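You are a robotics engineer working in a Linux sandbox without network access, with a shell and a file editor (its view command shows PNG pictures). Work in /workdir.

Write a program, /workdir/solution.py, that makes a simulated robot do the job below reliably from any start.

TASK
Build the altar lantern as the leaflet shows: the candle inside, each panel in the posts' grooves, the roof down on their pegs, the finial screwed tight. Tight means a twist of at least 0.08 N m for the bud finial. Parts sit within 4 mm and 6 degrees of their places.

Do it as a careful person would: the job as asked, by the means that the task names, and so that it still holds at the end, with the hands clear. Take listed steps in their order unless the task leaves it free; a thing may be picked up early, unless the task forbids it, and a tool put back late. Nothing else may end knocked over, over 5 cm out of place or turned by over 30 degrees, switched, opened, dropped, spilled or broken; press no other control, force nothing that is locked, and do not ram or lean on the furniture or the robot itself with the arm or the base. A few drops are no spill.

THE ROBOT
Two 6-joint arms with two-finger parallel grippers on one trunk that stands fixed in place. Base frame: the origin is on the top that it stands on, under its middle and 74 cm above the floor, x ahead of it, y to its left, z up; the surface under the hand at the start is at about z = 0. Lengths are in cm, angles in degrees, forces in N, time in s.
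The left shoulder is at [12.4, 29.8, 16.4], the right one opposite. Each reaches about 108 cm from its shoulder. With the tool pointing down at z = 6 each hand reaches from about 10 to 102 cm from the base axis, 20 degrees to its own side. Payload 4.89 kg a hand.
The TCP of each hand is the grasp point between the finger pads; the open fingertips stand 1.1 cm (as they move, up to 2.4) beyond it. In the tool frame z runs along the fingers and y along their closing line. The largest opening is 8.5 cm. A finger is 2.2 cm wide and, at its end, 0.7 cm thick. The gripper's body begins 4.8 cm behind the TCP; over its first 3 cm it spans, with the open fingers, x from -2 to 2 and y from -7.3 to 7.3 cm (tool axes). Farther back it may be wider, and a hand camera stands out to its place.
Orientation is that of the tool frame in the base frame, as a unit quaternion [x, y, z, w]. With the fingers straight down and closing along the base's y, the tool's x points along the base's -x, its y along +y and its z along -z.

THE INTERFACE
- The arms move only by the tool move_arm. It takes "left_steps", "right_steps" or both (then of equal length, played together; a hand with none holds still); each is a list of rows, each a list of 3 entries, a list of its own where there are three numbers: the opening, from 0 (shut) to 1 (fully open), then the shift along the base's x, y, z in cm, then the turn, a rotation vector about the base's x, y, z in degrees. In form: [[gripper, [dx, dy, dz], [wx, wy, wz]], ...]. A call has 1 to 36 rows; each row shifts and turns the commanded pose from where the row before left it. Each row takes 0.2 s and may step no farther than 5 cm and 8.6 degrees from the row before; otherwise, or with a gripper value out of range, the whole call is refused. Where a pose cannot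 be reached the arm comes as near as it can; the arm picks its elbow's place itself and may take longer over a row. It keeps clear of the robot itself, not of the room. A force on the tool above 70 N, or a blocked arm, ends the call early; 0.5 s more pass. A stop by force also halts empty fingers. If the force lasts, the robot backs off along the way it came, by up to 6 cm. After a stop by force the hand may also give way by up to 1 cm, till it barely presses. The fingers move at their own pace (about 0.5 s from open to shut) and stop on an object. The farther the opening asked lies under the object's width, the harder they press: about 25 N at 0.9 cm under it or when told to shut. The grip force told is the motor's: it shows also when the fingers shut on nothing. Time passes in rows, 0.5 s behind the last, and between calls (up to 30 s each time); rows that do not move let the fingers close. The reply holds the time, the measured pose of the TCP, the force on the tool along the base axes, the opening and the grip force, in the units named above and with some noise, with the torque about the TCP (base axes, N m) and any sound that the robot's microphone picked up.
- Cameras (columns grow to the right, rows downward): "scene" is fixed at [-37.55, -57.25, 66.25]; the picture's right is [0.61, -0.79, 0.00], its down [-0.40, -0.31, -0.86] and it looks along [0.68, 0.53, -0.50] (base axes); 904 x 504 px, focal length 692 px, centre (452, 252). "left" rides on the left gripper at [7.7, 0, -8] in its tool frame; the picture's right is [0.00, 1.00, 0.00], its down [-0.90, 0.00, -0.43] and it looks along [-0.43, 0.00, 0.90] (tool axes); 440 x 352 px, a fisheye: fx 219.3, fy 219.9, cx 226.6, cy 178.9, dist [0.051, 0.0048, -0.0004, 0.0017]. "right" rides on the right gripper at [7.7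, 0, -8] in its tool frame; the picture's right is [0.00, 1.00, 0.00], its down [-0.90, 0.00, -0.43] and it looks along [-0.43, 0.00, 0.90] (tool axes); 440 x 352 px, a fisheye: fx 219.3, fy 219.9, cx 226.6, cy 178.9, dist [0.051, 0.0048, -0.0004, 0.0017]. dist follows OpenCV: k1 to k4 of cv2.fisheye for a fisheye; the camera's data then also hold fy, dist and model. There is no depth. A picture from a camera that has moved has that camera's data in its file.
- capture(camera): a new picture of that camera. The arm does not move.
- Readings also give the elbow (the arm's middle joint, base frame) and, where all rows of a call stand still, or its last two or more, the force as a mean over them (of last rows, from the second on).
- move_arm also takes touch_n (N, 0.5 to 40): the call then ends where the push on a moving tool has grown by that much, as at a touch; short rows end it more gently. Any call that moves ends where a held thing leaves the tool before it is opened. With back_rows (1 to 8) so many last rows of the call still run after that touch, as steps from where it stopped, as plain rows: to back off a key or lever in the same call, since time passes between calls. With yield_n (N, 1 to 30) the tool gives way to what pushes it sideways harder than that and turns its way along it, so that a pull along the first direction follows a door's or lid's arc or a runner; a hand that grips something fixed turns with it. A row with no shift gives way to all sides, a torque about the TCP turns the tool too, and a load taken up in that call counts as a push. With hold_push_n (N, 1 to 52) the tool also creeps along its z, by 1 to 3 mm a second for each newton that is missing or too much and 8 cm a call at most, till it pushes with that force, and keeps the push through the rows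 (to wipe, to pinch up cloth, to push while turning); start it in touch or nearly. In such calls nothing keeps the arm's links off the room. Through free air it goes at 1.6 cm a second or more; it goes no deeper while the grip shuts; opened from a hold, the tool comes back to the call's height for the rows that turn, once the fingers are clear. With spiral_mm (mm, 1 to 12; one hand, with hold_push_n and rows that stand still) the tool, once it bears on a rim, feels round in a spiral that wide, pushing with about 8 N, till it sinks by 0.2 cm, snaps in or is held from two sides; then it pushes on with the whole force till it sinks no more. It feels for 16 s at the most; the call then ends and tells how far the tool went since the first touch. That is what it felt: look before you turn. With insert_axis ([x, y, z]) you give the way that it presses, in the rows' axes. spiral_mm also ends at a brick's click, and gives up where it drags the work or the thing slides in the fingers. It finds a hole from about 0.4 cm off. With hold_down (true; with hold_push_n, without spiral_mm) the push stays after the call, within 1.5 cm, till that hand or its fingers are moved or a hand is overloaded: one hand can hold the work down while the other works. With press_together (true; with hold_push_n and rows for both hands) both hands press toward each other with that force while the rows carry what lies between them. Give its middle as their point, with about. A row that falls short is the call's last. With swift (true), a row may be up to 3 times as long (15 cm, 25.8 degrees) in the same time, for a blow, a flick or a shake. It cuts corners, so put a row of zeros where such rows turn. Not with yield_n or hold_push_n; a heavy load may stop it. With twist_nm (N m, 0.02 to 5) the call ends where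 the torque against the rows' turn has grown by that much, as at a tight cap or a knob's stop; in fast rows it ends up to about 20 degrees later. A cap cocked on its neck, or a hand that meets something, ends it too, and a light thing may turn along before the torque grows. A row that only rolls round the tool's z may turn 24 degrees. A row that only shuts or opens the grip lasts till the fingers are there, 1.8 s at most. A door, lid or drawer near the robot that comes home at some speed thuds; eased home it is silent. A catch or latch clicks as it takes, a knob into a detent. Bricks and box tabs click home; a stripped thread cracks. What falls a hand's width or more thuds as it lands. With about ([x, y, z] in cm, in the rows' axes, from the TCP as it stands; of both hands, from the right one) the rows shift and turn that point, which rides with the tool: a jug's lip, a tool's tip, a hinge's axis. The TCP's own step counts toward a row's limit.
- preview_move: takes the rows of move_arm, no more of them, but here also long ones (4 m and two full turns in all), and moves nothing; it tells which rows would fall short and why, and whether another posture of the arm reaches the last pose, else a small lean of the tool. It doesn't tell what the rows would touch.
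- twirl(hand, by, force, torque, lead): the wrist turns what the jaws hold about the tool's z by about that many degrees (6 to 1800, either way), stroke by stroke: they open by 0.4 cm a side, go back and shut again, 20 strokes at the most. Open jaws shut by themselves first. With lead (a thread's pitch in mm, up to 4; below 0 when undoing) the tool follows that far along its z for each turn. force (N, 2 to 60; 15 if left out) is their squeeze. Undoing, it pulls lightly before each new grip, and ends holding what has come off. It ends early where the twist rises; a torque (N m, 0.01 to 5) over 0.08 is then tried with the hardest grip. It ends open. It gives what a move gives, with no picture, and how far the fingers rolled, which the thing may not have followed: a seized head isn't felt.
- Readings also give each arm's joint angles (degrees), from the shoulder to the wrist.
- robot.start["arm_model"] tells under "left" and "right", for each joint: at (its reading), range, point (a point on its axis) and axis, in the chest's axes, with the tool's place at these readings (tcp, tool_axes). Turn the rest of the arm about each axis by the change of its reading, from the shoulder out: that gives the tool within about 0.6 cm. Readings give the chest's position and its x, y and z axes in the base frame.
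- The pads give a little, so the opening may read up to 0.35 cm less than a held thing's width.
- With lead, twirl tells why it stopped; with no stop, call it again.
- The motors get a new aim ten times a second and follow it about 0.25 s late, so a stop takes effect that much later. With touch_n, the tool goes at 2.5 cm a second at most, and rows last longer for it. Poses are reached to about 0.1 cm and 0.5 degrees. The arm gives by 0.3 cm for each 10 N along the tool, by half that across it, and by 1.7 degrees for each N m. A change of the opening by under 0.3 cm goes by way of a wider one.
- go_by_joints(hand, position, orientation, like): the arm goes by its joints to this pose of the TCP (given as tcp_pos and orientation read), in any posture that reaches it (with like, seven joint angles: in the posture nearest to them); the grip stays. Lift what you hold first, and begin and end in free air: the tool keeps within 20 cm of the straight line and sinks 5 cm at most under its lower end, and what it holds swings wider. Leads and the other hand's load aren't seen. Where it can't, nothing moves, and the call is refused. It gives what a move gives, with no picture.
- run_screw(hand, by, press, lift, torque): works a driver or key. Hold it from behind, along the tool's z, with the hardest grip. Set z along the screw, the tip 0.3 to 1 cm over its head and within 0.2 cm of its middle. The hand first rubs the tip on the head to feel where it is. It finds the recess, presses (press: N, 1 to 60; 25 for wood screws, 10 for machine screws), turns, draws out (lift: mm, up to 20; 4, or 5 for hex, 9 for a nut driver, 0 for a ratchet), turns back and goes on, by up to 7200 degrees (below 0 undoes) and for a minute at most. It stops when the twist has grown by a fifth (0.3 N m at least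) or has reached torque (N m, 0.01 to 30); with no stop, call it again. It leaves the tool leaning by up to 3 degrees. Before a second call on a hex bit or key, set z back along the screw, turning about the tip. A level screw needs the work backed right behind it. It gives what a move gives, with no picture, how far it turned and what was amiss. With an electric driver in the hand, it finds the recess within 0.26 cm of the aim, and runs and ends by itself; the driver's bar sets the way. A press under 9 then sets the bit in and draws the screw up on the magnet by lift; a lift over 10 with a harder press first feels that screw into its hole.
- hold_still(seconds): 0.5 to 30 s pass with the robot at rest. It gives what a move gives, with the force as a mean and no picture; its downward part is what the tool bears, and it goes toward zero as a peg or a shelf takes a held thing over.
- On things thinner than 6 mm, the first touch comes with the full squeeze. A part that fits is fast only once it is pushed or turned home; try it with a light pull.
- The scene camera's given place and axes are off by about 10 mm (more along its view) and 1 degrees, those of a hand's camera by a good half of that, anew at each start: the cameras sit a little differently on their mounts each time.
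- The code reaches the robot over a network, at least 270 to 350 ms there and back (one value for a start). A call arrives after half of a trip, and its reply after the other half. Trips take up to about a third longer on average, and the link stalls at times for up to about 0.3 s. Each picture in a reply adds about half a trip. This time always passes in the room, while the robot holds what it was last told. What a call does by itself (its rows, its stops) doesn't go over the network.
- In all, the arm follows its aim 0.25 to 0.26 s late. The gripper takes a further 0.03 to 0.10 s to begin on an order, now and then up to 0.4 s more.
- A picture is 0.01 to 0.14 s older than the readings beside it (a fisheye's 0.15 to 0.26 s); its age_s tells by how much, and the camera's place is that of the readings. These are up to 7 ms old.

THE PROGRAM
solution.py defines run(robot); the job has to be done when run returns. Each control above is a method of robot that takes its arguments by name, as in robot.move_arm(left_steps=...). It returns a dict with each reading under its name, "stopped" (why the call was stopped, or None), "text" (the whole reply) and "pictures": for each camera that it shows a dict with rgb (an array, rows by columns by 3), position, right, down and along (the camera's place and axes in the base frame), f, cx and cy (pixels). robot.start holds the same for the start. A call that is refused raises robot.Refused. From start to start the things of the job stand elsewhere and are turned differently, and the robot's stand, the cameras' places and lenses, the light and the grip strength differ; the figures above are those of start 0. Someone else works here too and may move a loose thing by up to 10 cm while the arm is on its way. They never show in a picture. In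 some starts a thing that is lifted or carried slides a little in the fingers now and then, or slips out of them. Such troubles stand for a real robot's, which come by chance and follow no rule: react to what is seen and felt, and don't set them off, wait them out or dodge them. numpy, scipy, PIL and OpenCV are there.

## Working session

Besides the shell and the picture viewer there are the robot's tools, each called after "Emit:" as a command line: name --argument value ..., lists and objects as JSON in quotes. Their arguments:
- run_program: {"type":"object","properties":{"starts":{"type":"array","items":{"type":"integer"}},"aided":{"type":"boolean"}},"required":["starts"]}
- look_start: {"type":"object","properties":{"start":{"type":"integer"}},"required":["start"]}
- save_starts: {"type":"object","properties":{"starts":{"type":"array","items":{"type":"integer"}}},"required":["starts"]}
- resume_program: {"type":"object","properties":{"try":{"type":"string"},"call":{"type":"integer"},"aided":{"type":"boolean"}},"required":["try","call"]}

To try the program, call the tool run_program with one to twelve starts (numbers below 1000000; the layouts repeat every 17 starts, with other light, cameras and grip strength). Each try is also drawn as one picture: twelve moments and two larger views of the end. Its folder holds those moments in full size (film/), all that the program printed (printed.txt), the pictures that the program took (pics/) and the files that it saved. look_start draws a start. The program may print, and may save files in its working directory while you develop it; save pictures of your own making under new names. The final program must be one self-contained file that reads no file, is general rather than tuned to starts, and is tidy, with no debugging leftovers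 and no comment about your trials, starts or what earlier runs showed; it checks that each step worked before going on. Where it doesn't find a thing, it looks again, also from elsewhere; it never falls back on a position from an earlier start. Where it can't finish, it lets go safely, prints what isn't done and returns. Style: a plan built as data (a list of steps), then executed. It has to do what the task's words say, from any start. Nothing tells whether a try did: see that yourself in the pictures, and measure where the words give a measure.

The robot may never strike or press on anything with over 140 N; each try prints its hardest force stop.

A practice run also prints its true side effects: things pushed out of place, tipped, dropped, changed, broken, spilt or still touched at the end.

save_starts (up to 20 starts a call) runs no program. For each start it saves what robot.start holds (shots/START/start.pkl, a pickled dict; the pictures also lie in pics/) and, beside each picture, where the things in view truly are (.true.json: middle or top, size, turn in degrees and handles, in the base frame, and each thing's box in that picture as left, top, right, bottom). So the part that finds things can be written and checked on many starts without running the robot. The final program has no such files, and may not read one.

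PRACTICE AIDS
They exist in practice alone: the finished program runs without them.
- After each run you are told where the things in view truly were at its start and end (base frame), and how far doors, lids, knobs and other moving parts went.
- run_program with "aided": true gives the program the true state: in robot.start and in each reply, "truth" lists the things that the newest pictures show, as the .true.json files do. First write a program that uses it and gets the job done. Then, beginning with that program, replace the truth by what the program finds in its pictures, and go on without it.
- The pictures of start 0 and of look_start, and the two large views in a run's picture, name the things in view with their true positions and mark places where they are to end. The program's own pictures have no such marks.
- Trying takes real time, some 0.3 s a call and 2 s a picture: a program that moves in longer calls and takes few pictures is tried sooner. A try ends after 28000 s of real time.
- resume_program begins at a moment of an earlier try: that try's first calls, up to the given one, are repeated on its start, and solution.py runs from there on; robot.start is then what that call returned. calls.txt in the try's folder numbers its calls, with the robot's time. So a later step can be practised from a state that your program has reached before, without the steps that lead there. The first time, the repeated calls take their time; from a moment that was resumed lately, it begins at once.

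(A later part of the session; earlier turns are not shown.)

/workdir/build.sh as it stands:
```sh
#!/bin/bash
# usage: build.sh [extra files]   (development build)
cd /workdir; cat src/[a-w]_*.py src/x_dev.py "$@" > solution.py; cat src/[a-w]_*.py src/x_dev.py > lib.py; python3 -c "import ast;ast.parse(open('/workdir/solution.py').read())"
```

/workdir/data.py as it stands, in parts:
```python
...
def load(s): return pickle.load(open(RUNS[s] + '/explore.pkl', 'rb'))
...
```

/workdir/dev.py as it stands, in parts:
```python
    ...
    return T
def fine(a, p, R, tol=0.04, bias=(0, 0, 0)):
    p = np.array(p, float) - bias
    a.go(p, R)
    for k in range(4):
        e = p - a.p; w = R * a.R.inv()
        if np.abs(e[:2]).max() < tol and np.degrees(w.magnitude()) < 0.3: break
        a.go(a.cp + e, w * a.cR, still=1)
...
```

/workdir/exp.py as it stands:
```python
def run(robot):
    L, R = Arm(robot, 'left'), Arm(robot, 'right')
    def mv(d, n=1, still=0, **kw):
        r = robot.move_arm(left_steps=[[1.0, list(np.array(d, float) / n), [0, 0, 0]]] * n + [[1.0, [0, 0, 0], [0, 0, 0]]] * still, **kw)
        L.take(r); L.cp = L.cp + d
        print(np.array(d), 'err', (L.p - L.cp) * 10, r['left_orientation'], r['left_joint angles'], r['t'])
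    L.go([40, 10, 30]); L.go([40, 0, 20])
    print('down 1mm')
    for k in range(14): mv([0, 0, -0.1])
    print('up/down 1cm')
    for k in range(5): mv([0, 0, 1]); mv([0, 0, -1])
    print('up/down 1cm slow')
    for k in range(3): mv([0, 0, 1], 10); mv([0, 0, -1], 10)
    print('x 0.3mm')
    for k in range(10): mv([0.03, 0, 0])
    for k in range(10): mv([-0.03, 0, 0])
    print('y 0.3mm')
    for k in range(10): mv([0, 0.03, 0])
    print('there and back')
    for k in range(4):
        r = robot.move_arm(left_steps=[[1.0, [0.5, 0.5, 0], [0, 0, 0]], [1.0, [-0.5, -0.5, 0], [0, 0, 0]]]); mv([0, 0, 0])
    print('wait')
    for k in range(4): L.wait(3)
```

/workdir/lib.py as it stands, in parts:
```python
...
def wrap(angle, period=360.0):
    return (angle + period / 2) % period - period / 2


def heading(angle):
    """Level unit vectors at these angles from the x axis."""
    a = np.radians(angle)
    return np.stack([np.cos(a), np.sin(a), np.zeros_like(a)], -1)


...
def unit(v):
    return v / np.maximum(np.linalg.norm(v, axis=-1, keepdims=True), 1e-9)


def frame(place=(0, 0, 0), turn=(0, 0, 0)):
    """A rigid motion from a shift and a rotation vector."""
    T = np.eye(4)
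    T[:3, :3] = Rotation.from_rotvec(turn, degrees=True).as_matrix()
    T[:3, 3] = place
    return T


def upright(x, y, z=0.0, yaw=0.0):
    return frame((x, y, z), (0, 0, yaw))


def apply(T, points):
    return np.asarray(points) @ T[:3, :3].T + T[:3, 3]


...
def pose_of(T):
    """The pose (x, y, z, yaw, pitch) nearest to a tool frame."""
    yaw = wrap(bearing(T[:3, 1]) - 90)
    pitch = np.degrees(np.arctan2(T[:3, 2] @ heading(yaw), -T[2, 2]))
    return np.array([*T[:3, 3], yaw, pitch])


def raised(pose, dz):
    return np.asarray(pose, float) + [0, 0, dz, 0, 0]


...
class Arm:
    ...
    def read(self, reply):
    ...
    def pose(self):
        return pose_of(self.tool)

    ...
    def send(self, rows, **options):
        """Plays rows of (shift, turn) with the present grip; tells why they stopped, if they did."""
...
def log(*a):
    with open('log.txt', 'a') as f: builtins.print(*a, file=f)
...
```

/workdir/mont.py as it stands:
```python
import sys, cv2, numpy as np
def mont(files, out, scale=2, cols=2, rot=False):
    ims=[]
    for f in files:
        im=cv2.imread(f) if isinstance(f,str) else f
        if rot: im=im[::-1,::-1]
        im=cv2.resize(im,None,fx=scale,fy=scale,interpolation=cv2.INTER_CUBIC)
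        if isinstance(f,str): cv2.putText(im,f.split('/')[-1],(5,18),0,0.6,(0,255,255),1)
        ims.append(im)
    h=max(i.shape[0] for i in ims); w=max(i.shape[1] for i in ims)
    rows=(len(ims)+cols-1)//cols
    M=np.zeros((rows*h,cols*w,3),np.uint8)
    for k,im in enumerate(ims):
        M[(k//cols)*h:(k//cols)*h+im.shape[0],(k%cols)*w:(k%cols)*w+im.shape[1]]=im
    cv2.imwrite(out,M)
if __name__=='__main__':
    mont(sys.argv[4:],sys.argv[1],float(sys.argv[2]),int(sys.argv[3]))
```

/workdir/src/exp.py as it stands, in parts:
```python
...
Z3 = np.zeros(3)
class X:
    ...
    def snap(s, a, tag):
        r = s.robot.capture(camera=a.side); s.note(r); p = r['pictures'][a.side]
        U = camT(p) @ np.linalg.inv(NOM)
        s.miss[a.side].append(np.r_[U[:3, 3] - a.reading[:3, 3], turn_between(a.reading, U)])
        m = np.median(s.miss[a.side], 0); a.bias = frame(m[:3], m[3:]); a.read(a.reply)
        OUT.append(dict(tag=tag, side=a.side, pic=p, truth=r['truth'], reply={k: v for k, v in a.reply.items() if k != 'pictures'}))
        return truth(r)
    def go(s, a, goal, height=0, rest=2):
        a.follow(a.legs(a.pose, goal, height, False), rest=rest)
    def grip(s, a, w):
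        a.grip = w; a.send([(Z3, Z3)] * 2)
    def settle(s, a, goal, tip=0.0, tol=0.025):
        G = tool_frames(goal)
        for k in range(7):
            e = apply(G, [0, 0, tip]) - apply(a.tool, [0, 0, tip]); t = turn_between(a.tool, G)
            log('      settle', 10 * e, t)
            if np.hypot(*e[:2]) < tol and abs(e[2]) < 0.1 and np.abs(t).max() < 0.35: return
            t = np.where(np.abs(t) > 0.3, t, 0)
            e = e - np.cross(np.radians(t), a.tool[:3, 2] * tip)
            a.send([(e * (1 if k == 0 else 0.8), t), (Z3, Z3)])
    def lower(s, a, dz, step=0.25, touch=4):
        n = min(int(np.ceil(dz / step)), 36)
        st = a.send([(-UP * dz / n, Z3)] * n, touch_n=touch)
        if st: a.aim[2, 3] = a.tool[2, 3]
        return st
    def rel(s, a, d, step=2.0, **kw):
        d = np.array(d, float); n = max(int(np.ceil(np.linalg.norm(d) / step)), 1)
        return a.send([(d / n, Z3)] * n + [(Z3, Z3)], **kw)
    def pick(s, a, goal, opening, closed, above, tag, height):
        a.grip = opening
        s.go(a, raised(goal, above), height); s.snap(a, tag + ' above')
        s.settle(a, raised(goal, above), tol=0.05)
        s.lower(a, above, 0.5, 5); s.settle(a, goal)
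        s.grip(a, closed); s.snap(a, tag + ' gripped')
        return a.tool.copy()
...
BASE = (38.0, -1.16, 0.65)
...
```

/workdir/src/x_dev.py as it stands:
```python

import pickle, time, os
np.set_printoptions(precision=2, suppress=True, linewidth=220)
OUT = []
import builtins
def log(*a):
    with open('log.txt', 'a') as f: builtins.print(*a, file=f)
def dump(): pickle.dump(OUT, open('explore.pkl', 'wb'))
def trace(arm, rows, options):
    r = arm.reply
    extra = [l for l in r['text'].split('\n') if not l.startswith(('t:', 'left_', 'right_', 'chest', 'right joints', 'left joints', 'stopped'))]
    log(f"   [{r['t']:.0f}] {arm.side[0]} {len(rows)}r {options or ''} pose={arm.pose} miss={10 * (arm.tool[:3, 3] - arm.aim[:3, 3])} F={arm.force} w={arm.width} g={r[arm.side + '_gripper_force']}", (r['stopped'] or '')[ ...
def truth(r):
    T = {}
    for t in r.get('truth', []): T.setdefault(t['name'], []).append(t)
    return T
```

```bash
cd /workdir; d=$(ls -d runs/* | tail -1); grep -E "POST|held|base" $d/log.txt | cut -c1-420; awk '/held/{c++} c==1' $d/log.txt | cut -c1-260 | head -60
```

```text
held [ 0.03 -0.05 11.47]
POST 0 z 12.756751621093928 stopped in row 19 (left hand): the force on the tool changed by as much as was asked; the commanded pose now lies on the row's line, as far along as the tool got
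base [{'name': 'lantern base', 'centre': [38.0, -1.2, 2.0], 'size': [17.4, 15.1, 4.0], 'yaw': 1.0, 'tilt': 0, 'foot_top_z': [0.0, 4.0]}] [([44.6, -1.1, 7.8], 1.0, 0)]
held [ 0.12  0.08 11.52]
POST 1 z 14.609785492564043 stopped in row 6 (left hand): the force on the tool changed by as much as was asked; the commanded pose now lies on the row's line, as far along as the tool got
POST pushed 1 z 12.81978549256404
base [{'name': 'lantern base', 'centre': [38.0, -1.2, 2.0], 'size': [17.4, 15.1, 4.0], 'yaw': 0.0, 'tilt': 0, 'foot_top_z': [0.0, 4.0]}] [([41.2, 4.6, 7.8], 60.0, 0), ([44.6, -1.1, 7.8], 0.0, 0)]
held [-0.09  0.09 11.53]
POST 2 z 12.852062842226827 stopped in row 18 (left hand): the force on the tool changed by as much as was asked; the commanded pose now lies on the row's line, as far along as the tool got
base [{'name': 'lantern base', 'centre': [38.0, -1.2, 2.0], 'size': [17.4, 15.1, 4.0], 'yaw': 0.0, 'tilt': 0, 'foot_top_z': [0.0, 4.0]}] [([34.6, 4.5, 7.8], 120.0, 0), ([41.3, 4.6, 7.8], 60.0, 0), ([44.6, -1.1, 7.8], 0.0, 0)]
held [-0.    0.04 11.57]
POST 3 z 12.873524095535101 stopped in row 17 (left hand): the force on the tool changed by as much as was asked; the commanded pose now lies on the row's line, as far along as the tool got
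base [{'name': 'lantern base', 'centre': [38.0, -1.2, 2.0], 'size': [17.4, 15.1, 4.0], 'yaw': 0.0, 'tilt': 0, 'foot_top_z': [0.0, 4.0]}] [([41.3, -6.9, 7.8], -59.0, 0), ([34.6, 4.5, 7.8], 120.0, 0), ([41.3, 4.6, 7.8], 60.0, 0), ([44.6, -1.1, 7.8], 0.0, 0)]
held [ 0.03  0.02 11.53]
POST 4 z 12.842062842226827 stopped in row 18 (left hand): the force on the tool changed by as much as was asked; the commanded pose now lies on the row's line, as far along as the tool got
base [{'name': 'lantern base', 'centre': [38.0, -1.2, 2.0], 'size': [17.4, 15.1, 4.0], 'yaw': 1.0, 'tilt': 0, 'foot_top_z': [0.0, 4.0]}] [([34.8, -7.0, 7.8], -119.0, 0), ([41.4, -6.9, 7.8], -59.0, 0), ([34.6, 4.5, 7.8], 121.0, 0), ([41.3, 4.6, 7.8], 61.0, 0), ([44.6, -1.1, 7.8], 1.0, 0)]
held [ 0.05 -0.01 11.51]
POST 5 z 12.815170176754403 stopped in row 18 (left hand): the force on the tool changed by as much as was asked; the commanded pose now lies on the row's line, as far along as the tool got
base [{'name': 'lantern base', 'centre': [38.0, -1.2, 2.0], 'size': [17.4, 15.1, 4.0], 'yaw': 1.0, 'tilt': 0, 'foot_top_z': [0.0, 4.0]}] [([31.4, -1.3, 7.8], -179.0, 0), ([34.8, -7.0, 7.8], -119.0, 0), ([41.4, -6.9, 7.8], -59.0, 0), ([34.6, 4.5, 7.8], 121.0, 0), ([41.3, 4.6, 7.8], 61.0, 0), ([44.6, -1.1, 7.8], 1.0, 0)]
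held [ 0.03 -0.05 11.47]
   [66] l 7r  pose=[26.96 13.   14.91 13.81  0.02] miss=[-0.72 -0.28 -0.19] F=[ 0.4 -0.8  0.5] w=2.02 g=29.6  
   [69] l 7r  pose=[27.04 12.97 27.   13.81  0.02] miss=[ 0.08 -0.58  0.71] F=[ 0.5 -0.4 -0.5] w=2.02 g=29.7  
   [72] l 11r  pose=[44.68 -1.12 15.69  0.38 -0.01] miss=[ 0.6  -0.54 -3.75] F=[0.2 0.9 0.4] w=2.02 g=30.0  
   [74] l 3r  pose=[44.64 -1.15 15.2   0.38  0.  ] miss=[ 0.13 -0.83  1.3 ] F=[-0.6  0.6 -0.6] w=2.02 g=30.2  
      settle [-0.08  0.56 -1.3 ] [-0.13 -0.02 -0.01]
   [76] l 2r  pose=[44.62 -1.05 15.21  0.38  0.  ] miss=[-0.03 -0.15  2.31] F=[ 0.2  0.2 -0.2] w=2.02 g=29.5  
      settle [ 0.12 -0.44 -1.4 ] [-0.13 -0.02 -0.01]
   [77] l 2r  pose=[44.52 -1.05 15.08  0.38  0.  ] miss=[-1.12  0.2   2.13] F=[ 0.2 -0.1 -0.5] w=2.02 g=29.7  
      settle [ 1.12 -0.44 -0.1 ] [-0.13 -0.02 -0.01]
   [78] l 2r  pose=[44.66 -1.1  15.12  0.38  0.  ] miss=[-0.61  0.05  2.61] F=[ 0.6 -1.3  0.5] w=2.02 g=30.0  
      settle [-0.28  0.06 -0.5 ] [-0.13 -0.02 -0.01]
   [79] l 2r  pose=[44.65 -1.1  15.13  0.38  0.  ] miss=[-0.49 -0.    3.11] F=[-0.1  0.  -1.3] w=2.02 g=29.8  
      settle [-0.18  0.06 -0.6 ] [-0.13 -0.02 -0.01]
   [84] l 19r {'touch_n': 4} pose=[44.61 -1.07 12.76  0.38  0.12] miss=[-0.89  0.3   7.41] F=[-0.1 -0.3  0.8] w=2.02 g=29.5 stopped in row 19 (left hand): the force on the tool changed by as much as was asked; the commanded pose now lies on the row's line, as 
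POST 0 z 12.756751621093928 stopped in row 19 (left hand): the force on the tool changed by as much as was asked; the commanded pose now lies on the row's line, as far along as the tool got
   [86] l 2r  pose=[44.6  -1.08 12.76  0.37  0.13] miss=[-0.08 -0.09  0.01] F=[-0.7 -0.5  0.5] w=3.46 g=0.0  
   [88] l 4r  pose=[44.6  -1.01 18.72  0.37  0.13] miss=[-0.08  0.61 -0.39] F=[-0.3  0.2  0.2] w=3.46 g=0.1  
base [{'name': 'lantern base', 'centre': [38.0, -1.2, 2.0], 'size': [17.4, 15.1, 4.0], 'yaw': 1.0, 'tilt': 0, 'foot_top_z': [0.0, 4.0]}] [([44.6, -1.1, 7.8], 1.0, 0)]
   [91] l 11r  pose=[22.52 11.77 17.3  13.92 -0.32] miss=[ 0.03 -1.88 -1.95] F=[-0.4 -0.7  0.3] w=3.46 g=0.1  
      settle [-0.03  1.82  1.92] [-0.11 -0.34  0.18]
   [93] l 2r  pose=[22.61 11.99 17.61 13.92  0.25] miss=[ 0.96 -0.87 -0.26] F=[-0.3  0.  -0.6] w=3.46 g=0.0  
      settle [-0.93 -0.38 -1.08] [-0.06  0.24  0.18]
   [94] l 2r  pose=[22.51 12.05 17.5  13.92  0.25] miss=[ 0.71  0.04 -0.5 ] F=[-0.3 -0.4  0.3] w=3.46 g=0.1  
      settle [ 0.07 -0.98  0.02] [-0.06  0.24  0.18]
   [96] l 2r  pose=[22.52 11.94 17.51 13.92  0.25] miss=[ 0.76 -0.27 -0.41] F=[-0.2  0.1 -0.4] w=3.46 g=0.1  
      settle [-0.03  0.12 -0.08] [-0.06  0.24  0.18]
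   [99] l 11r {'touch_n': 5} pose=[22.5  12.04 12.25 13.92  0.25] miss=[0.56 0.73 1.99] F=[0.  0.2 0.2] w=3.46 g=0.0  
      settle [ 0.17 -0.88 -2.48] [-0.06  0.24  0.18]
   [100] l 2r  pose=[22.52 11.91 11.96 13.92  0.25] miss=[0.59 0.31 1.57] F=[ 0.  -0.4 -0.3] w=3.46 g=0.0  
      settle [-0.03  0.42  0.42] [-0.06  0.24  0.18]
   [101] l 2r  pose=[22.51 12.05 11.93 13.92  0.25] miss=[0.52 1.38 0.93] F=[-0.9  0.2  0.2] w=3.46 g=0.0  
      settle [ 0.07 -0.98  0.72] [-0.06  0.24  0.18]
   [102] l 2r  pose=[22.53 11.88 12.06 13.92  0.25] miss=[0.67 0.46 1.65] F=[ 0.  -0.5  0.5] w=3.46 g=0.1  
      settle [-0.13  0.72 -0.58] [-0.06  0.24  0.18]
   [104] l 2r  pose=[22.5  11.96 11.88 13.92  0.25] miss=[0.48 0.69 0.31] F=[ 0.6  1.1 -0.5] w=3.46 g=0.1  
      settle [ 0.17 -0.08  1.22] [-0.06  0.24  0.18]
   [105] l 2r  pose=[22.51 11.99 12.03 13.92  0.25] miss=[0.44 1.06 0.83] F=[-0.5  0.1  0.4] w=3.46 g=0.1  
      settle [ 0.07 -0.38 -0.28] [-0.06  0.24  0.18]
   [106] l 2r  pose=[22.51 11.99 12.03 13.92  0.25] miss=[0.39 1.37 1.06] F=[ 0.1 -0.1 -1.1] w=3.46 g=0.1  
      settle [ 0.07 -0.38 -0.28] [-0.06  0.24  0.18]
   [107] l 2r  pose=[22.6  11.89 12.01 13.92  0.25] miss=[1.24 0.67 1.08] F=[-0.1  0.  -0.2] w=3.46 g=0.0  
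   [109] l 2r  pose=[22.6  11.89 12.02 13.92  0.25] miss=[1.24 0.67 1.18] F=[-0.3  0.2 -0.4] w=1.98 g=31.0  
```

```bash
cd /workdir && tail -3 runs/011_start38/calls.txt | cut -c1-200 && python3 - <<'E'
s=open('src/exp.py').read()
s=s[:s.index('BASE = ')]
s=s.replace("""        for k in range(7):
            e = apply""","""        for k in range(6):
            e = apply""").replace("tol=0.025","tol=0.04").replace("if np.hypot(*e[:2]) < tol and abs(e[2]) < 0.1 and np.abs(t).max() < 0.35: return","if k == 5 or np.hypot(*e[:2]) < tol and abs(e[2]) < 0.2 and np.abs(t).max() < 0.35: return")
s=s.replace("a.send([(e * (1 if k == 0 else 0.8), t), (Z3, Z3)])","e[2] *= abs(e[2]) > 0.15; a.send([(e * 0.7, t), (Z3, Z3)])")
s+='''BASE = (38.02, -1.19, 0.75)
def run2(robot):
    x = X(robot); L, R = x.arms.values()
    L.grip = 3.4
    x.rel(L, [0, 0, 6]); t = x.snap(L, 'lantern'); log(t)
    bx, by, byaw = BASE
    rack = upright(39.15, 27.3, 0, -0.4)
    for k in range(6):
        p = apply(rack, [0, -7.5 + 3 * k, 0])
        G = x.pick(L, [p[0], p[1], 9.6, -0.4, 0], 1.7, 0.0, 5.0, f'panel{k}', 25)
        held = np.linalg.inv(G) @ upright(p[0], p[1], 0.4, -0.4)
        log('held', held[:3, 3])
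        pitch = np.degrees(np.arctan2(held[0, 2], -held[2, 2]))
        held = frame((held[0, 3], 0, held[2, 3]), (0, 180 - pitch, 0))
        x.rel(L, [0, 0, 3], 0.5); x.rel(L, [0, 0, 13]); x.snap(L, f'panel{k} lifted')
        ang = byaw + 30 + 60 * [0, 1, 2, 3, 4, 5][k]
        m = np.array([bx, by, 0]) + 5.716 * heading(ang)
        yaw = wrap(ang + 90 + 37, 180) - 37
        U = upright(m[0], m[1], 14.4, yaw) @ np.linalg.inv(held); goal = pose_of(U)
        x.go(L, raised(goal, 0.5), 25); x.snap(L, f'panel{k} hover')
        x.go(L, raised(goal, -0.8)); x.settle(L, raised(goal, -0.8), 9.2)
        st = x.lower(L, 1.5, 0.15, 4)
        log('PANEL entry', k, 'z', L.pose[2], st)
        if st:
            L.send([(Z3, Z3)] * 4, hold_push_n=6)
            log('PANEL pushed', k, 'z', L.pose[2])
            L.aim = L.tool.copy()
        x.snap(L, f'panel{k} entered')
        st = x.lower(L, L.pose[2] - 12.0, 0.4, 6)
        log('PANEL down', k, 'z', L.pose[2], st)
        if L.pose[2] > 12.7:
            L.send([(Z3, Z3)] * 20, hold_push_n=10)
            log('PANEL pushed', k, 'z', L.pose[2], L.reply['text'])
        L.aim = L.tool.copy()
        x.snap(L, f'panel{k} seated')
        x.grip(L, 1.7); x.rel(L, [0, 0, 6]); t = x.snap(L, f'panel{k} done')
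        log('base', t.get('lantern base')[0]['centre'], [(q['centre'], q['yaw'], q['tilt']) for q in t.get('pierced panel', []) if q['centre'][1] < 8])
'''
open('src/exp.py','w').write(s)
E
./build.sh src/exp.py
```

```text
206 327.2 s move_arm
207 328.8 s move_arm
208 329.1 s capture
```

Emit:
resume_program --try "011_start38" --call 207 --aided true

```text
start 38: the program ran to its end; ended at 608 s after 170 calls; force stops 0; side effects: none; picture: runs/012_start38/film.png
truly, at the start (base frame, cm): lantern base middle [38.0, -1.2, 2.0], turned 1.0 degrees; battery candle middle [24.5, -11.0, 3.1], turned -25.0 degrees; lantern post middle [20.3, 20.7, 7.0], turned 14.0 degrees; pierced panel middle [39.2, 34.8, 5.4], turned 0.0 degrees; lantern post middle [24.8, 21.8, 7.0], turned 14.0 degrees; pierced panel middle [39.2, 31.8, 5.4], turned 0.0 degrees; lantern post middle [21.4, 16.3, 7.0], turned 14.0 degrees; pierced panel middle [39.2, 28.8, 5.4], turned 0.0 degrees; lantern post middle [25.9, 17.4, 7.0], turned 14.0 degrees; pierced panel middle [39.1, 25.8, 5.4], turned 0.0 degrees; lantern post middle [22.5, 12.0, 7.0], turned 14.0 degrees; pierced panel middle [39.1, 22.8, 5.4], turned 0.0 degrees; lantern post middle [27.0, 13.1, 7.0], turned 14.0 degrees; pierced panel middle [39.1, 19.8, 5.4], turned 0.0 degrees; lantern roof middle [39.6, -23.7, 3.2], turned -86.0 degrees; bud finial middle [22.9, -26.6, 2.1], turned -91.0 degrees
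truly, at the end (base frame, cm): lantern base middle [38.0, -1.2, 2.0], turned 1.0 degrees; battery candle middle [38.0, -1.2, 6.3], turned -27.0 degrees; lantern post middle [24.5, -2.3, 2.3], turned -149.0 degrees; pierced panel middle [43.0, -4.0, 8.2], turned -119.0 degrees; lantern post middle [34.8, -7.0, 7.8], turned -119.0 degrees; pierced panel middle [38.1, -7.0, 8.2], turned 1.0 degrees; lantern post middle [41.4, -6.9, 7.8], turned -59.0 degrees; pierced panel middle [21.6, 0.3, 2.1], turned 163.0 degrees; lantern post middle [34.7, 4.5, 7.8], turned 121.0 degrees; pierced panel middle [17.1, -7.3, 0.3], turned 40.0 degrees; lantern post middle [35.2, 2.4, 4.2], turned 92.0 degrees; pierced panel middle [37.9, 4.5, 8.2], turned 1.0 degrees; lantern post middle [44.6, -1.1, 7.8], turned 1.0 degrees; pierced panel middle [43.0, 1.7, 8.2], turned -60.0 degrees; lantern roof middle [39.6, -23.7, 3.2], turned -86.0 degrees; bud finial middle [22.9, -26.6, 2.1], turned -91.0 degrees
```

```bash
cd /workdir; d=$(ls -d runs/* | tail -1); grep -E "PANEL|held|^base" $d/log.txt | cut -c1-320; awk '/held/{c++} c==1' $d/log.txt | cut -c1-200 | head -24
```

```text
held [-0.04 -0.01  9.26]
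PANEL entry 0 z 21.1867346473012 None
PANEL down 0 z 13.240712212432953 stopped in row 22 (left hand): the force on the tool changed by as much as was asked; the commanded pose now lies on the row's line, as far along as the tool got
PANEL pushed 0 z 12.460712212432952 t: 368.0
base [38.0, -1.2, 2.0] [([43.0, 1.6, 8.2], -60.0, 0)]
held [-0.01  0.    9.07]
PANEL entry 1 z 22.359933767524847 stopped in row 6 (left hand): the force on the tool changed by as much as was asked; the commanded pose now lies on the row's line, as far along as the tool got
PANEL pushed 1 z 22.359933767524847
PANEL down 1 z 22.300281527343916 stopped in row 2 (left hand): the force on the tool changed by as much as was asked; the commanded pose now lies on the row's line, as far along as the tool got
PANEL pushed 1 z 15.080281527343915 t: 417.6
base [38.0, -1.2, 2.0] [([37.9, 4.5, 8.2], 1.0, 0), ([43.0, 1.6, 8.2], -60.0, 0)]
held [-0.02 -0.04  9.21]
PANEL entry 2 z 21.340281527343915 None
PANEL down 2 z 14.392169407394578 stopped in row 20 (left hand): the force on the tool changed by as much as was asked; the commanded pose now lies on the row's line, as far along as the tool got
PANEL pushed 2 z 14.372169407394578 t: 468.3
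base [38.0, -1.2, 2.0] [([17.1, -7.3, 0.3], 40.0, 90), ([37.9, 4.5, 8.2], 0.0, 0), ([43.0, 1.6, 8.2], -60.0, 0)]
held [-0.07  0.06  9.1 ]
PANEL entry 3 z 22.41170473605561 stopped in row 6 (left hand): the force on the tool changed by as much as was asked; the commanded pose now lies on the row's line, as far along as the tool got
PANEL pushed 3 z 22.391704736055612
PANEL down 3 z 22.40312794476731 stopped in row 2 (left hand): the force on the tool changed by as much as was asked; the commanded pose now lies on the row's line, as far along as the tool got
PANEL pushed 3 z 22.363127944767307 t: 512.4
base [38.0, -1.2, 2.0] [([21.6, 0.2, 2.1], 164.0, 101), ([17.1, -7.3, 0.3], 40.0, 90), ([37.9, 4.5, 8.2], 0.0, 0), ([43.0, 1.6, 8.2], -60.0, 0)]
held [ 0.02 -0.06  9.04]
PANEL entry 4 z 21.08312794476731 None
PANEL down 4 z 12.243592616106273 None
base [38.0, -1.2, 2.0] [([38.1, -7.0, 8.2], 1.0, 0), ([21.6, 0.2, 2.1], 163.0, 101), ([17.1, -7.3, 0.3], 40.0, 90), ([37.9, 4.5, 8.2], 1.0, 0), ([43.0, 1.6, 8.2], -60.0, 0)]
held [0.04 0.02 9.18]
PANEL entry 5 z 21.111730148966735 None
PANEL down 5 z 12.362656959663925 stopped in row 23 (left hand): the force on the tool changed by as much as was asked; the commanded pose now lies on the row's line, as far along as the tool got
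base [38.0, -1.2, 2.0] [([43.0, -4.0, 8.2], -119.0, 0), ([38.1, -7.0, 8.2], 1.0, 0), ([21.6, 0.3, 2.1], 163.0, 101), ([17.1, -7.3, 0.3], 40.0, 90), ([37.9, 4.5, 8.2], 1.0, 0), ([43.0, 1.7, 8.2], -60.0, 0)]
held [-0.04 -0.01  9.26]
   [344] l 7r  pose=[39.09 19.83 12.68 -0.17 -0.11] miss=[ 1.14 -1.24  1.17] F=[ 0.4 -0.1 -0.2] w=0.46 g=30.8  
   [346] l 8r  pose=[39.31 19.87 25.68 -0.17 -0.11] miss=[ 3.34 -0.84  1.17] F=[-0.4 -0.1 -0.1] w=0.46 g=29.9  
   [350] l 11r  pose=[ 42.99   1.69  24.24 -58.93  -0.14] miss=[ 0.72 -0.66  0.83] F=[ 0.3  0.6 -0.1] w=0.46 g=30.3  
   [352] l 3r  pose=[ 43.08   1.84  23.07 -58.93  -0.14] miss=[1.6  0.91 2.1 ] F=[-1.  -0.3  0.6] w=0.46 g=30.3  
      settle [-1.35 -0.81 -2.1 ] [ 0.06 -0.15 -0.32]
   [353] l 2r  pose=[ 42.93   1.66  22.8  -59.44  -0.19] miss=[ 0.56 -0.6  -1.23] F=[0.4 0.2 0. ] w=0.46 g=29.6  
      settle [0.06 0.83 0.6 ] [-0.04 -0.1   0.19]
   [354] l 2r  pose=[ 42.94   1.74  22.79 -59.44  -0.19] miss=[ 0.62 -0.38 -1.33] F=[-0.4  0.3 -0.8] w=0.46 g=30.2  
      settle [-0.04  0.03  0.7 ] [-0.04 -0.1   0.19]
   [357] l 10r {'touch_n': 4} pose=[ 42.86   1.59  21.19 -59.44  -0.19] miss=[-0.18 -1.88 -2.33] F=[-0.1 -0.4 -0.5] w=0.46 g=30.4  
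PANEL entry 0 z 21.1867346473012 None
   [363] l 23r {'touch_n': 6} pose=[ 42.98   1.67  13.24 -59.46  -0.24] miss=[ 1.06 -1.15 10.12] F=[ 0.  -0.1  2.5] w=0.46 g=30.5 stopped in row 22 (left hand): the force on the tool changed by as muc
PANEL down 0 z 13.240712212432953 stopped in row 22 (left hand): the force on the tool changed by as much as was asked; the commanded pose now lies on the row's line, as far along as the tool got
   [368] l 20r {'hold_push_n': 10} pose=[ 42.96   1.73  12.46 -59.56   0.02] miss=[ 0.86 -0.55 -7.8 ] F=[-1.7  2.3 11.3] w=0.46 g=30.3  
PANEL pushed 0 z 12.460712212432952 t: 368.0
left_tcp_pos: [42.98, 1.69, 12.48]
left_orientation: [0.497, 0.868, -0.001, 0.0]
left_contact_force: [-1.7, 2.3, 11.3]
left_mean force: [-1.29, 1.11, 8.27]
left_wrist_torque: [-0.04, 0.03, -0.04]
left_width: 0.46
left_gripper_force: 30.3
left_joint angles: [33.3, 13.5, 0.0, 108.9, 122.5, 89.9, -26.3]
```

```bash
cd /workdir && python3 -c "
import pickle, numpy as np, cv2
from mont import mont
O=pickle.load(open('runs/011_start38/explore.pkl','rb'))+pickle.load(open('runs/012_start38/explore.pkl','rb'))
def g(t):
    o=[o for o in O if o['tag']==t][0]; im=np.clip(o['pic']['rgb'][:,:,::-1]*1.3,0,255).astype(np.uint8); cv2.putText(im,t,(90,16),0,0.5,(0,255,255),1); return im
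mont([g(t) for t in ['candle above','candle gripped','candle hover','candle done','post0 above','post0 gripped','post0 lifted','post0 hover','post5 hover','post5 seated','post5 done','panel0 above','panel0 gripped','panel0 lifted','panel5 hover','panel5 done']],'view/a.png',1,4)
"
```

```text
(no output)
```

View /workdir/view/a.png

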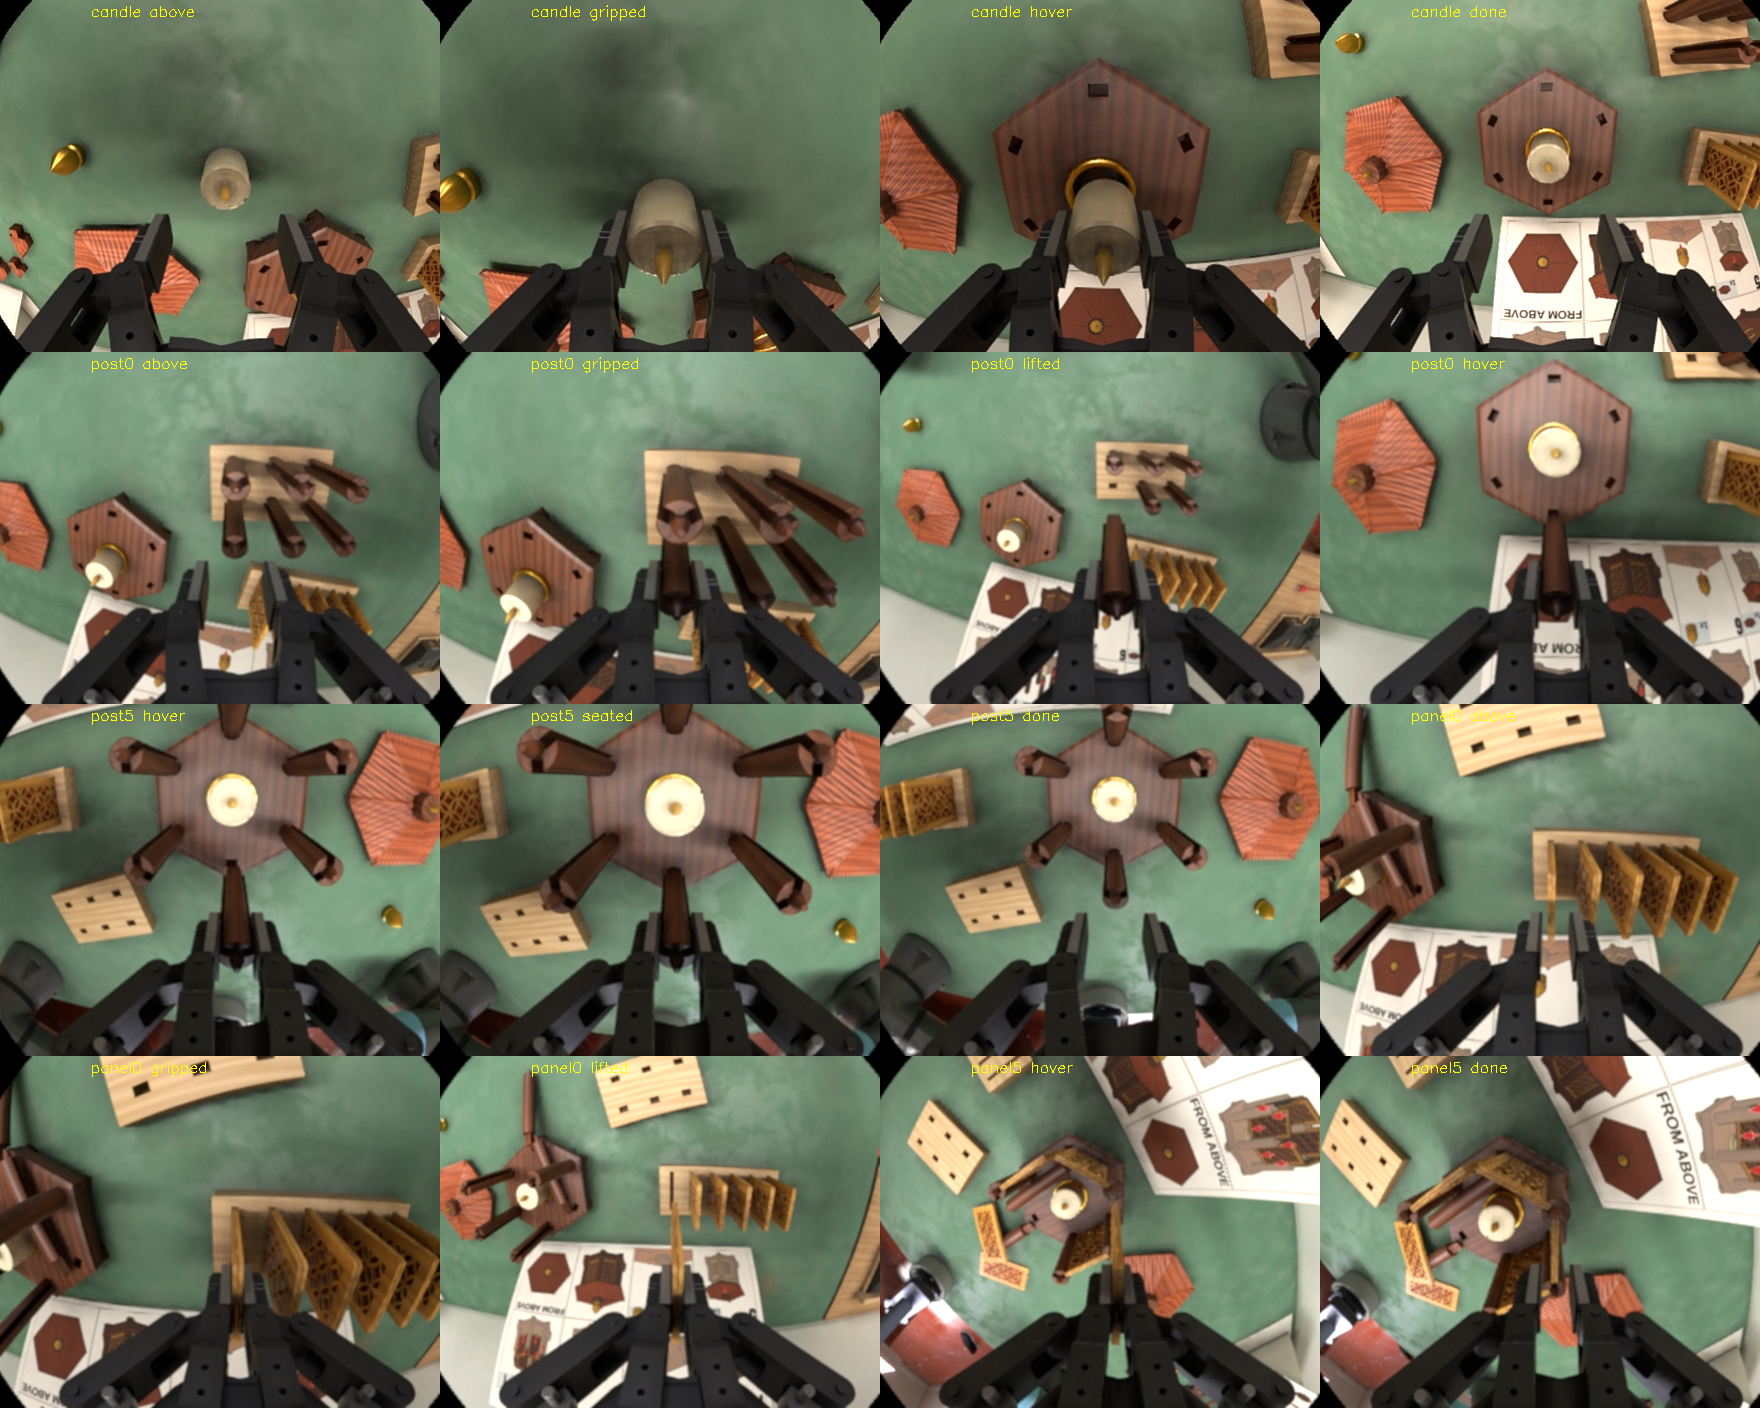

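```bash
cd /workdir && cat > src/c_shapes.py <<'E'


# ---------------------------------------------------------------- the kit's shapes

def polygon(corners):
    return heading(np.arange(corners) * 360.0 / corners)[:, :2]


def rectangle(length, width):
    return np.array([[1, -1], [1, 1], [-1, 1], [-1, -1]]) * [length / 2, width / 2]


class Solid:
    """A convex body: an outline scaled at each of its levels (z, scale), with points along its edges."""

    def __init__(self, paint, outline, levels, at=np.eye(4), weight=1.0):
        self.paint, self.weight = paint, weight
        rings = apply(at, [np.c_[outline * scale, np.full(len(outline), z)] for z, scale in levels])
        after = np.roll(rings, -1, axis=1)
        sides = unit(np.cross(after[:-1] - rings[:-1], rings[1:] - rings[:-1]))
        normals = np.vstack([-at[:3, 2], sides.reshape(-1, 3), at[:3, 2]])
        anchors = np.vstack([rings[0, 0], rings[:-1].reshape(-1, 3), rings[-1, 0]])
        self.planes = np.c_[normals, -np.sum(normals * anchors, 1)]
        self.corners = rings.reshape(-1, 3)
        self.centre = self.corners.mean(0)
        self.radius = np.linalg.norm(self.corners - self.centre, axis=1).max()
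        faces = np.concatenate([np.broadcast_to(normals[0], sides[:1].shape), sides,
                                np.broadcast_to(normals[-1], sides[:1].shape)])
        level = np.concatenate([rings, after, faces[:-1], faces[1:]], -1)
        rising = np.concatenate([rings[:-1], rings[1:], sides, np.roll(sides, 1, axis=1)], -1)
        marks = []
        for a, b, first, second in np.vstack([level.reshape(-1, 12), rising.reshape(-1, 12)]).reshape(-1, 4, 3):
            length = np.linalg.norm(b - a)
            if length > 0.08:
                count = max(int(length / 0.3), 1)
                marks += [[a + (b - a) * (k + 0.5) / count, (b - a) / length, first, second] for k in range(count)]
        self.marks = np.array(marks)


ROUND, HEXAGON = polygon(20), polygon(6)
BASE_TOP, RACK_TOP, POST_CIRCLE = 3.2, 2.5, 6.6
TENON, POST_BODY, PEG, PANEL_HEIGHT = 2.0, 10.0, 1.0, 10.0
KNOB_TOP = 5.1

SHAPES = {
    'base': [Solid('walnut', HEXAGON, [(0.8, 8.7), (2.9, 8.7), (BASE_TOP, 8.35)]),
             Solid('brass', ROUND, [(BASE_TOP, 2.6), (3.8, 2.6)], weight=0),
             Solid('walnut', ROUND, [(BASE_TOP, 2.1), (3.81, 2.1)], weight=0),
             *[Solid('hole', rectangle(0.85, 1.25), [(3.0, 1), (BASE_TOP + 0.005, 1)],
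                     upright(*POST_CIRCLE * heading(a), a), weight=3) for a in range(0, 360, 60)]],
    'candle': [Solid('wax', ROUND, [(0, 1.9), (4.6, 1.9)]), Solid('flame', polygon(8), [(4.6, 0.4), (5.2, 0.45), (6.2, 0.05)])],
    'post': [Solid('ebony', ROUND, [(TENON, 1.0), (TENON + POST_BODY, 1.0)]),
             Solid('ebony', rectangle(0.8, 1.2), [(0, 1), (TENON, 1)]),
             Solid('ebony', polygon(8), [(12.0, 0.35), (12.7, 0.35), (13.0, 0.1)])],
    'panel': [Solid('gilt', rectangle(5.8, 0.5), [(0, 1), (PANEL_HEIGHT, 1)])],
    'roof': [Solid('red', HEXAGON, [(0.8, 9.4), (1.2, 9.4), (3.6, 1.6)]),
             Solid('walnut', ROUND, [(3.4, 1.6), (KNOB_TOP, 1.6)]),
             Solid('brass', polygon(8), [(KNOB_TOP, 0.25), (6.3, 0.25)])],
    'finial': [Solid('brass', ROUND, [(0, 1.4), (0.6, 1.4)]),
               Solid('brass', ROUND, [(0.6, 1.2), (2.0, 1.3), (3.0, 0.9), (4.1, 0.05)])],
    'post rack': [Solid('pine', rectangle(9.0, 13.5), [(0, 1), (RACK_TOP, 1)])],
    'panel rack': [Solid('pine', rectangle(8.0, 19.0), [(0, 1), (RACK_TOP, 1)])],
}
E
cat > src/d_sight.py <<'E'


# ---------------------------------------------------------------- seeing

class View:
    """One picture of a hand's camera."""

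    def __init__(self, picture, camera):
        self.rgb = picture['rgb'].astype(np.float32)
        self.camera = camera
        self.focal = np.array([picture['f'], picture['fy']])
        self.middle = np.array([picture['cx'], picture['cy']])
        self.dist = picture['dist']
        self.given = np.eye(4)
        self.given[:3, :3] = Rotation.from_matrix(np.transpose([picture[k] for k in ('right', 'down', 'along')])).as_matrix()
        self.given[:3, 3] = picture['position']

    @property
    def place(self):
        return self.given @ frame(self.camera[:3], self.camera[3:6])

    def project(self, points):
        place = self.place
        q = (points - place[:3, 3]) @ place[:3, :3]
        off = np.maximum(np.hypot(q[..., :1], q[..., 1:2]), 1e-9)
        angle = np.arctan2(off, q[..., 2:])
        bent = angle * np.polyval([*self.dist[::-1], 1], angle ** 2)
        return self.middle + self.focal * (1 + self.camera[6]) * bent * q[..., :2] / off
E
./build.sh; cat > ovl.py <<'E'
from lib import *
def overlay(view, items, scale=4, box=None, gain=1.4):
    im = cv2.resize(np.clip(view.rgb[:, :, ::-1] * gain, 0, 255).astype(np.uint8), None, fx=scale, fy=scale, interpolation=cv2.INTER_CUBIC)
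    eye = view.place[:3, 3]; allp = []
    for shape, T in items:
        for s in shape:
            P = apply(T, s.marks[:, 0]); n1 = s.marks[:, 2] @ T[:3, :3].T; n2 = s.marks[:, 3] @ T[:3, :3].T
            a = np.sum(n1 * (eye - P), 1) > 0; b = np.sum(n2 * (eye - P), 1) > 0
            k = (a != b) | (a & b & (np.sum(n1 * n2, 1) < 0.8))
            uv = (view.project(P[k]) + 0.5) * scale - 0.5; allp.append(uv)
            for u in uv: cv2.circle(im, tuple(np.round(u * 4).astype(int)), 4, (255, 255, 0), -1, cv2.LINE_AA, 2)
    if box:
        allp = np.vstack(allp); c = (allp.min(0) + allp.max(0)) / 2; h = np.ptp(allp, axis=0).max() / 2 * 1.15
        M = np.array([[box / 2 / h, 0, box / 2 - c[0] * box / 2 / h], [0, box / 2 / h, box / 2 - c[1] * box / 2 / h]])
        im = cv2.warpAffine(im, M, (box, box), flags=cv2.INTER_AREA)
    return im
def rack_posts(T): return [(SHAPES['post'], T @ upright(i * 2.3, j * 4.5, 0.5)) for i in (-1, 1) for j in (-1, 0, 1)]
def rack_panels(T): return [(SHAPES['panel'], T @ upright(0, -7.5 + 3 * k, 0.4)) for k in range(6)]
E
cat > t2.py <<'E'
from ovl import *
from mont import mont
O=pickle.load(open('runs/003_start4/explore.pkl','rb'))
cam={'right':np.array([-0.63,0.35,-0.445,-0.10,0.05,-0.32,0]),'left':np.array([0.07,-0.12,-0.20,0.20,-0.12,0.17,0])}
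V=[View(o[2]['pictures'][o[1]],cam[o[1]]) for o in O]
S=SHAPES; pr=upright(23.65,16.88,0,14.1); nr=upright(39.15,27.3,0,-0.4)
b=[(S['base'],upright(38,-1.16,0,0.65))]; r=[(S['roof'],upright(39.6,-23.7,0,-86))]
L=[(4,b),(5,r),(6,r),(7,[(S['finial'],upright(22.9,-26.6))]),(8,[(S['finial'],upright(22.9,-26.6))]),(7,[(S['candle'],upright(24.5,-11))]),(11,[(S['post rack'],pr)]+rack_posts(pr)),(14,[(S['panel rack'],nr)]+rack_panels(nr)),(15,[(S['panel rack'],nr)]+rack_panels(nr))]
mont([overlay(V[i],it,6,560) for i,it in L],'view/a.png',1,3)
E
python3 t2.py
```

```text
(no output)
```

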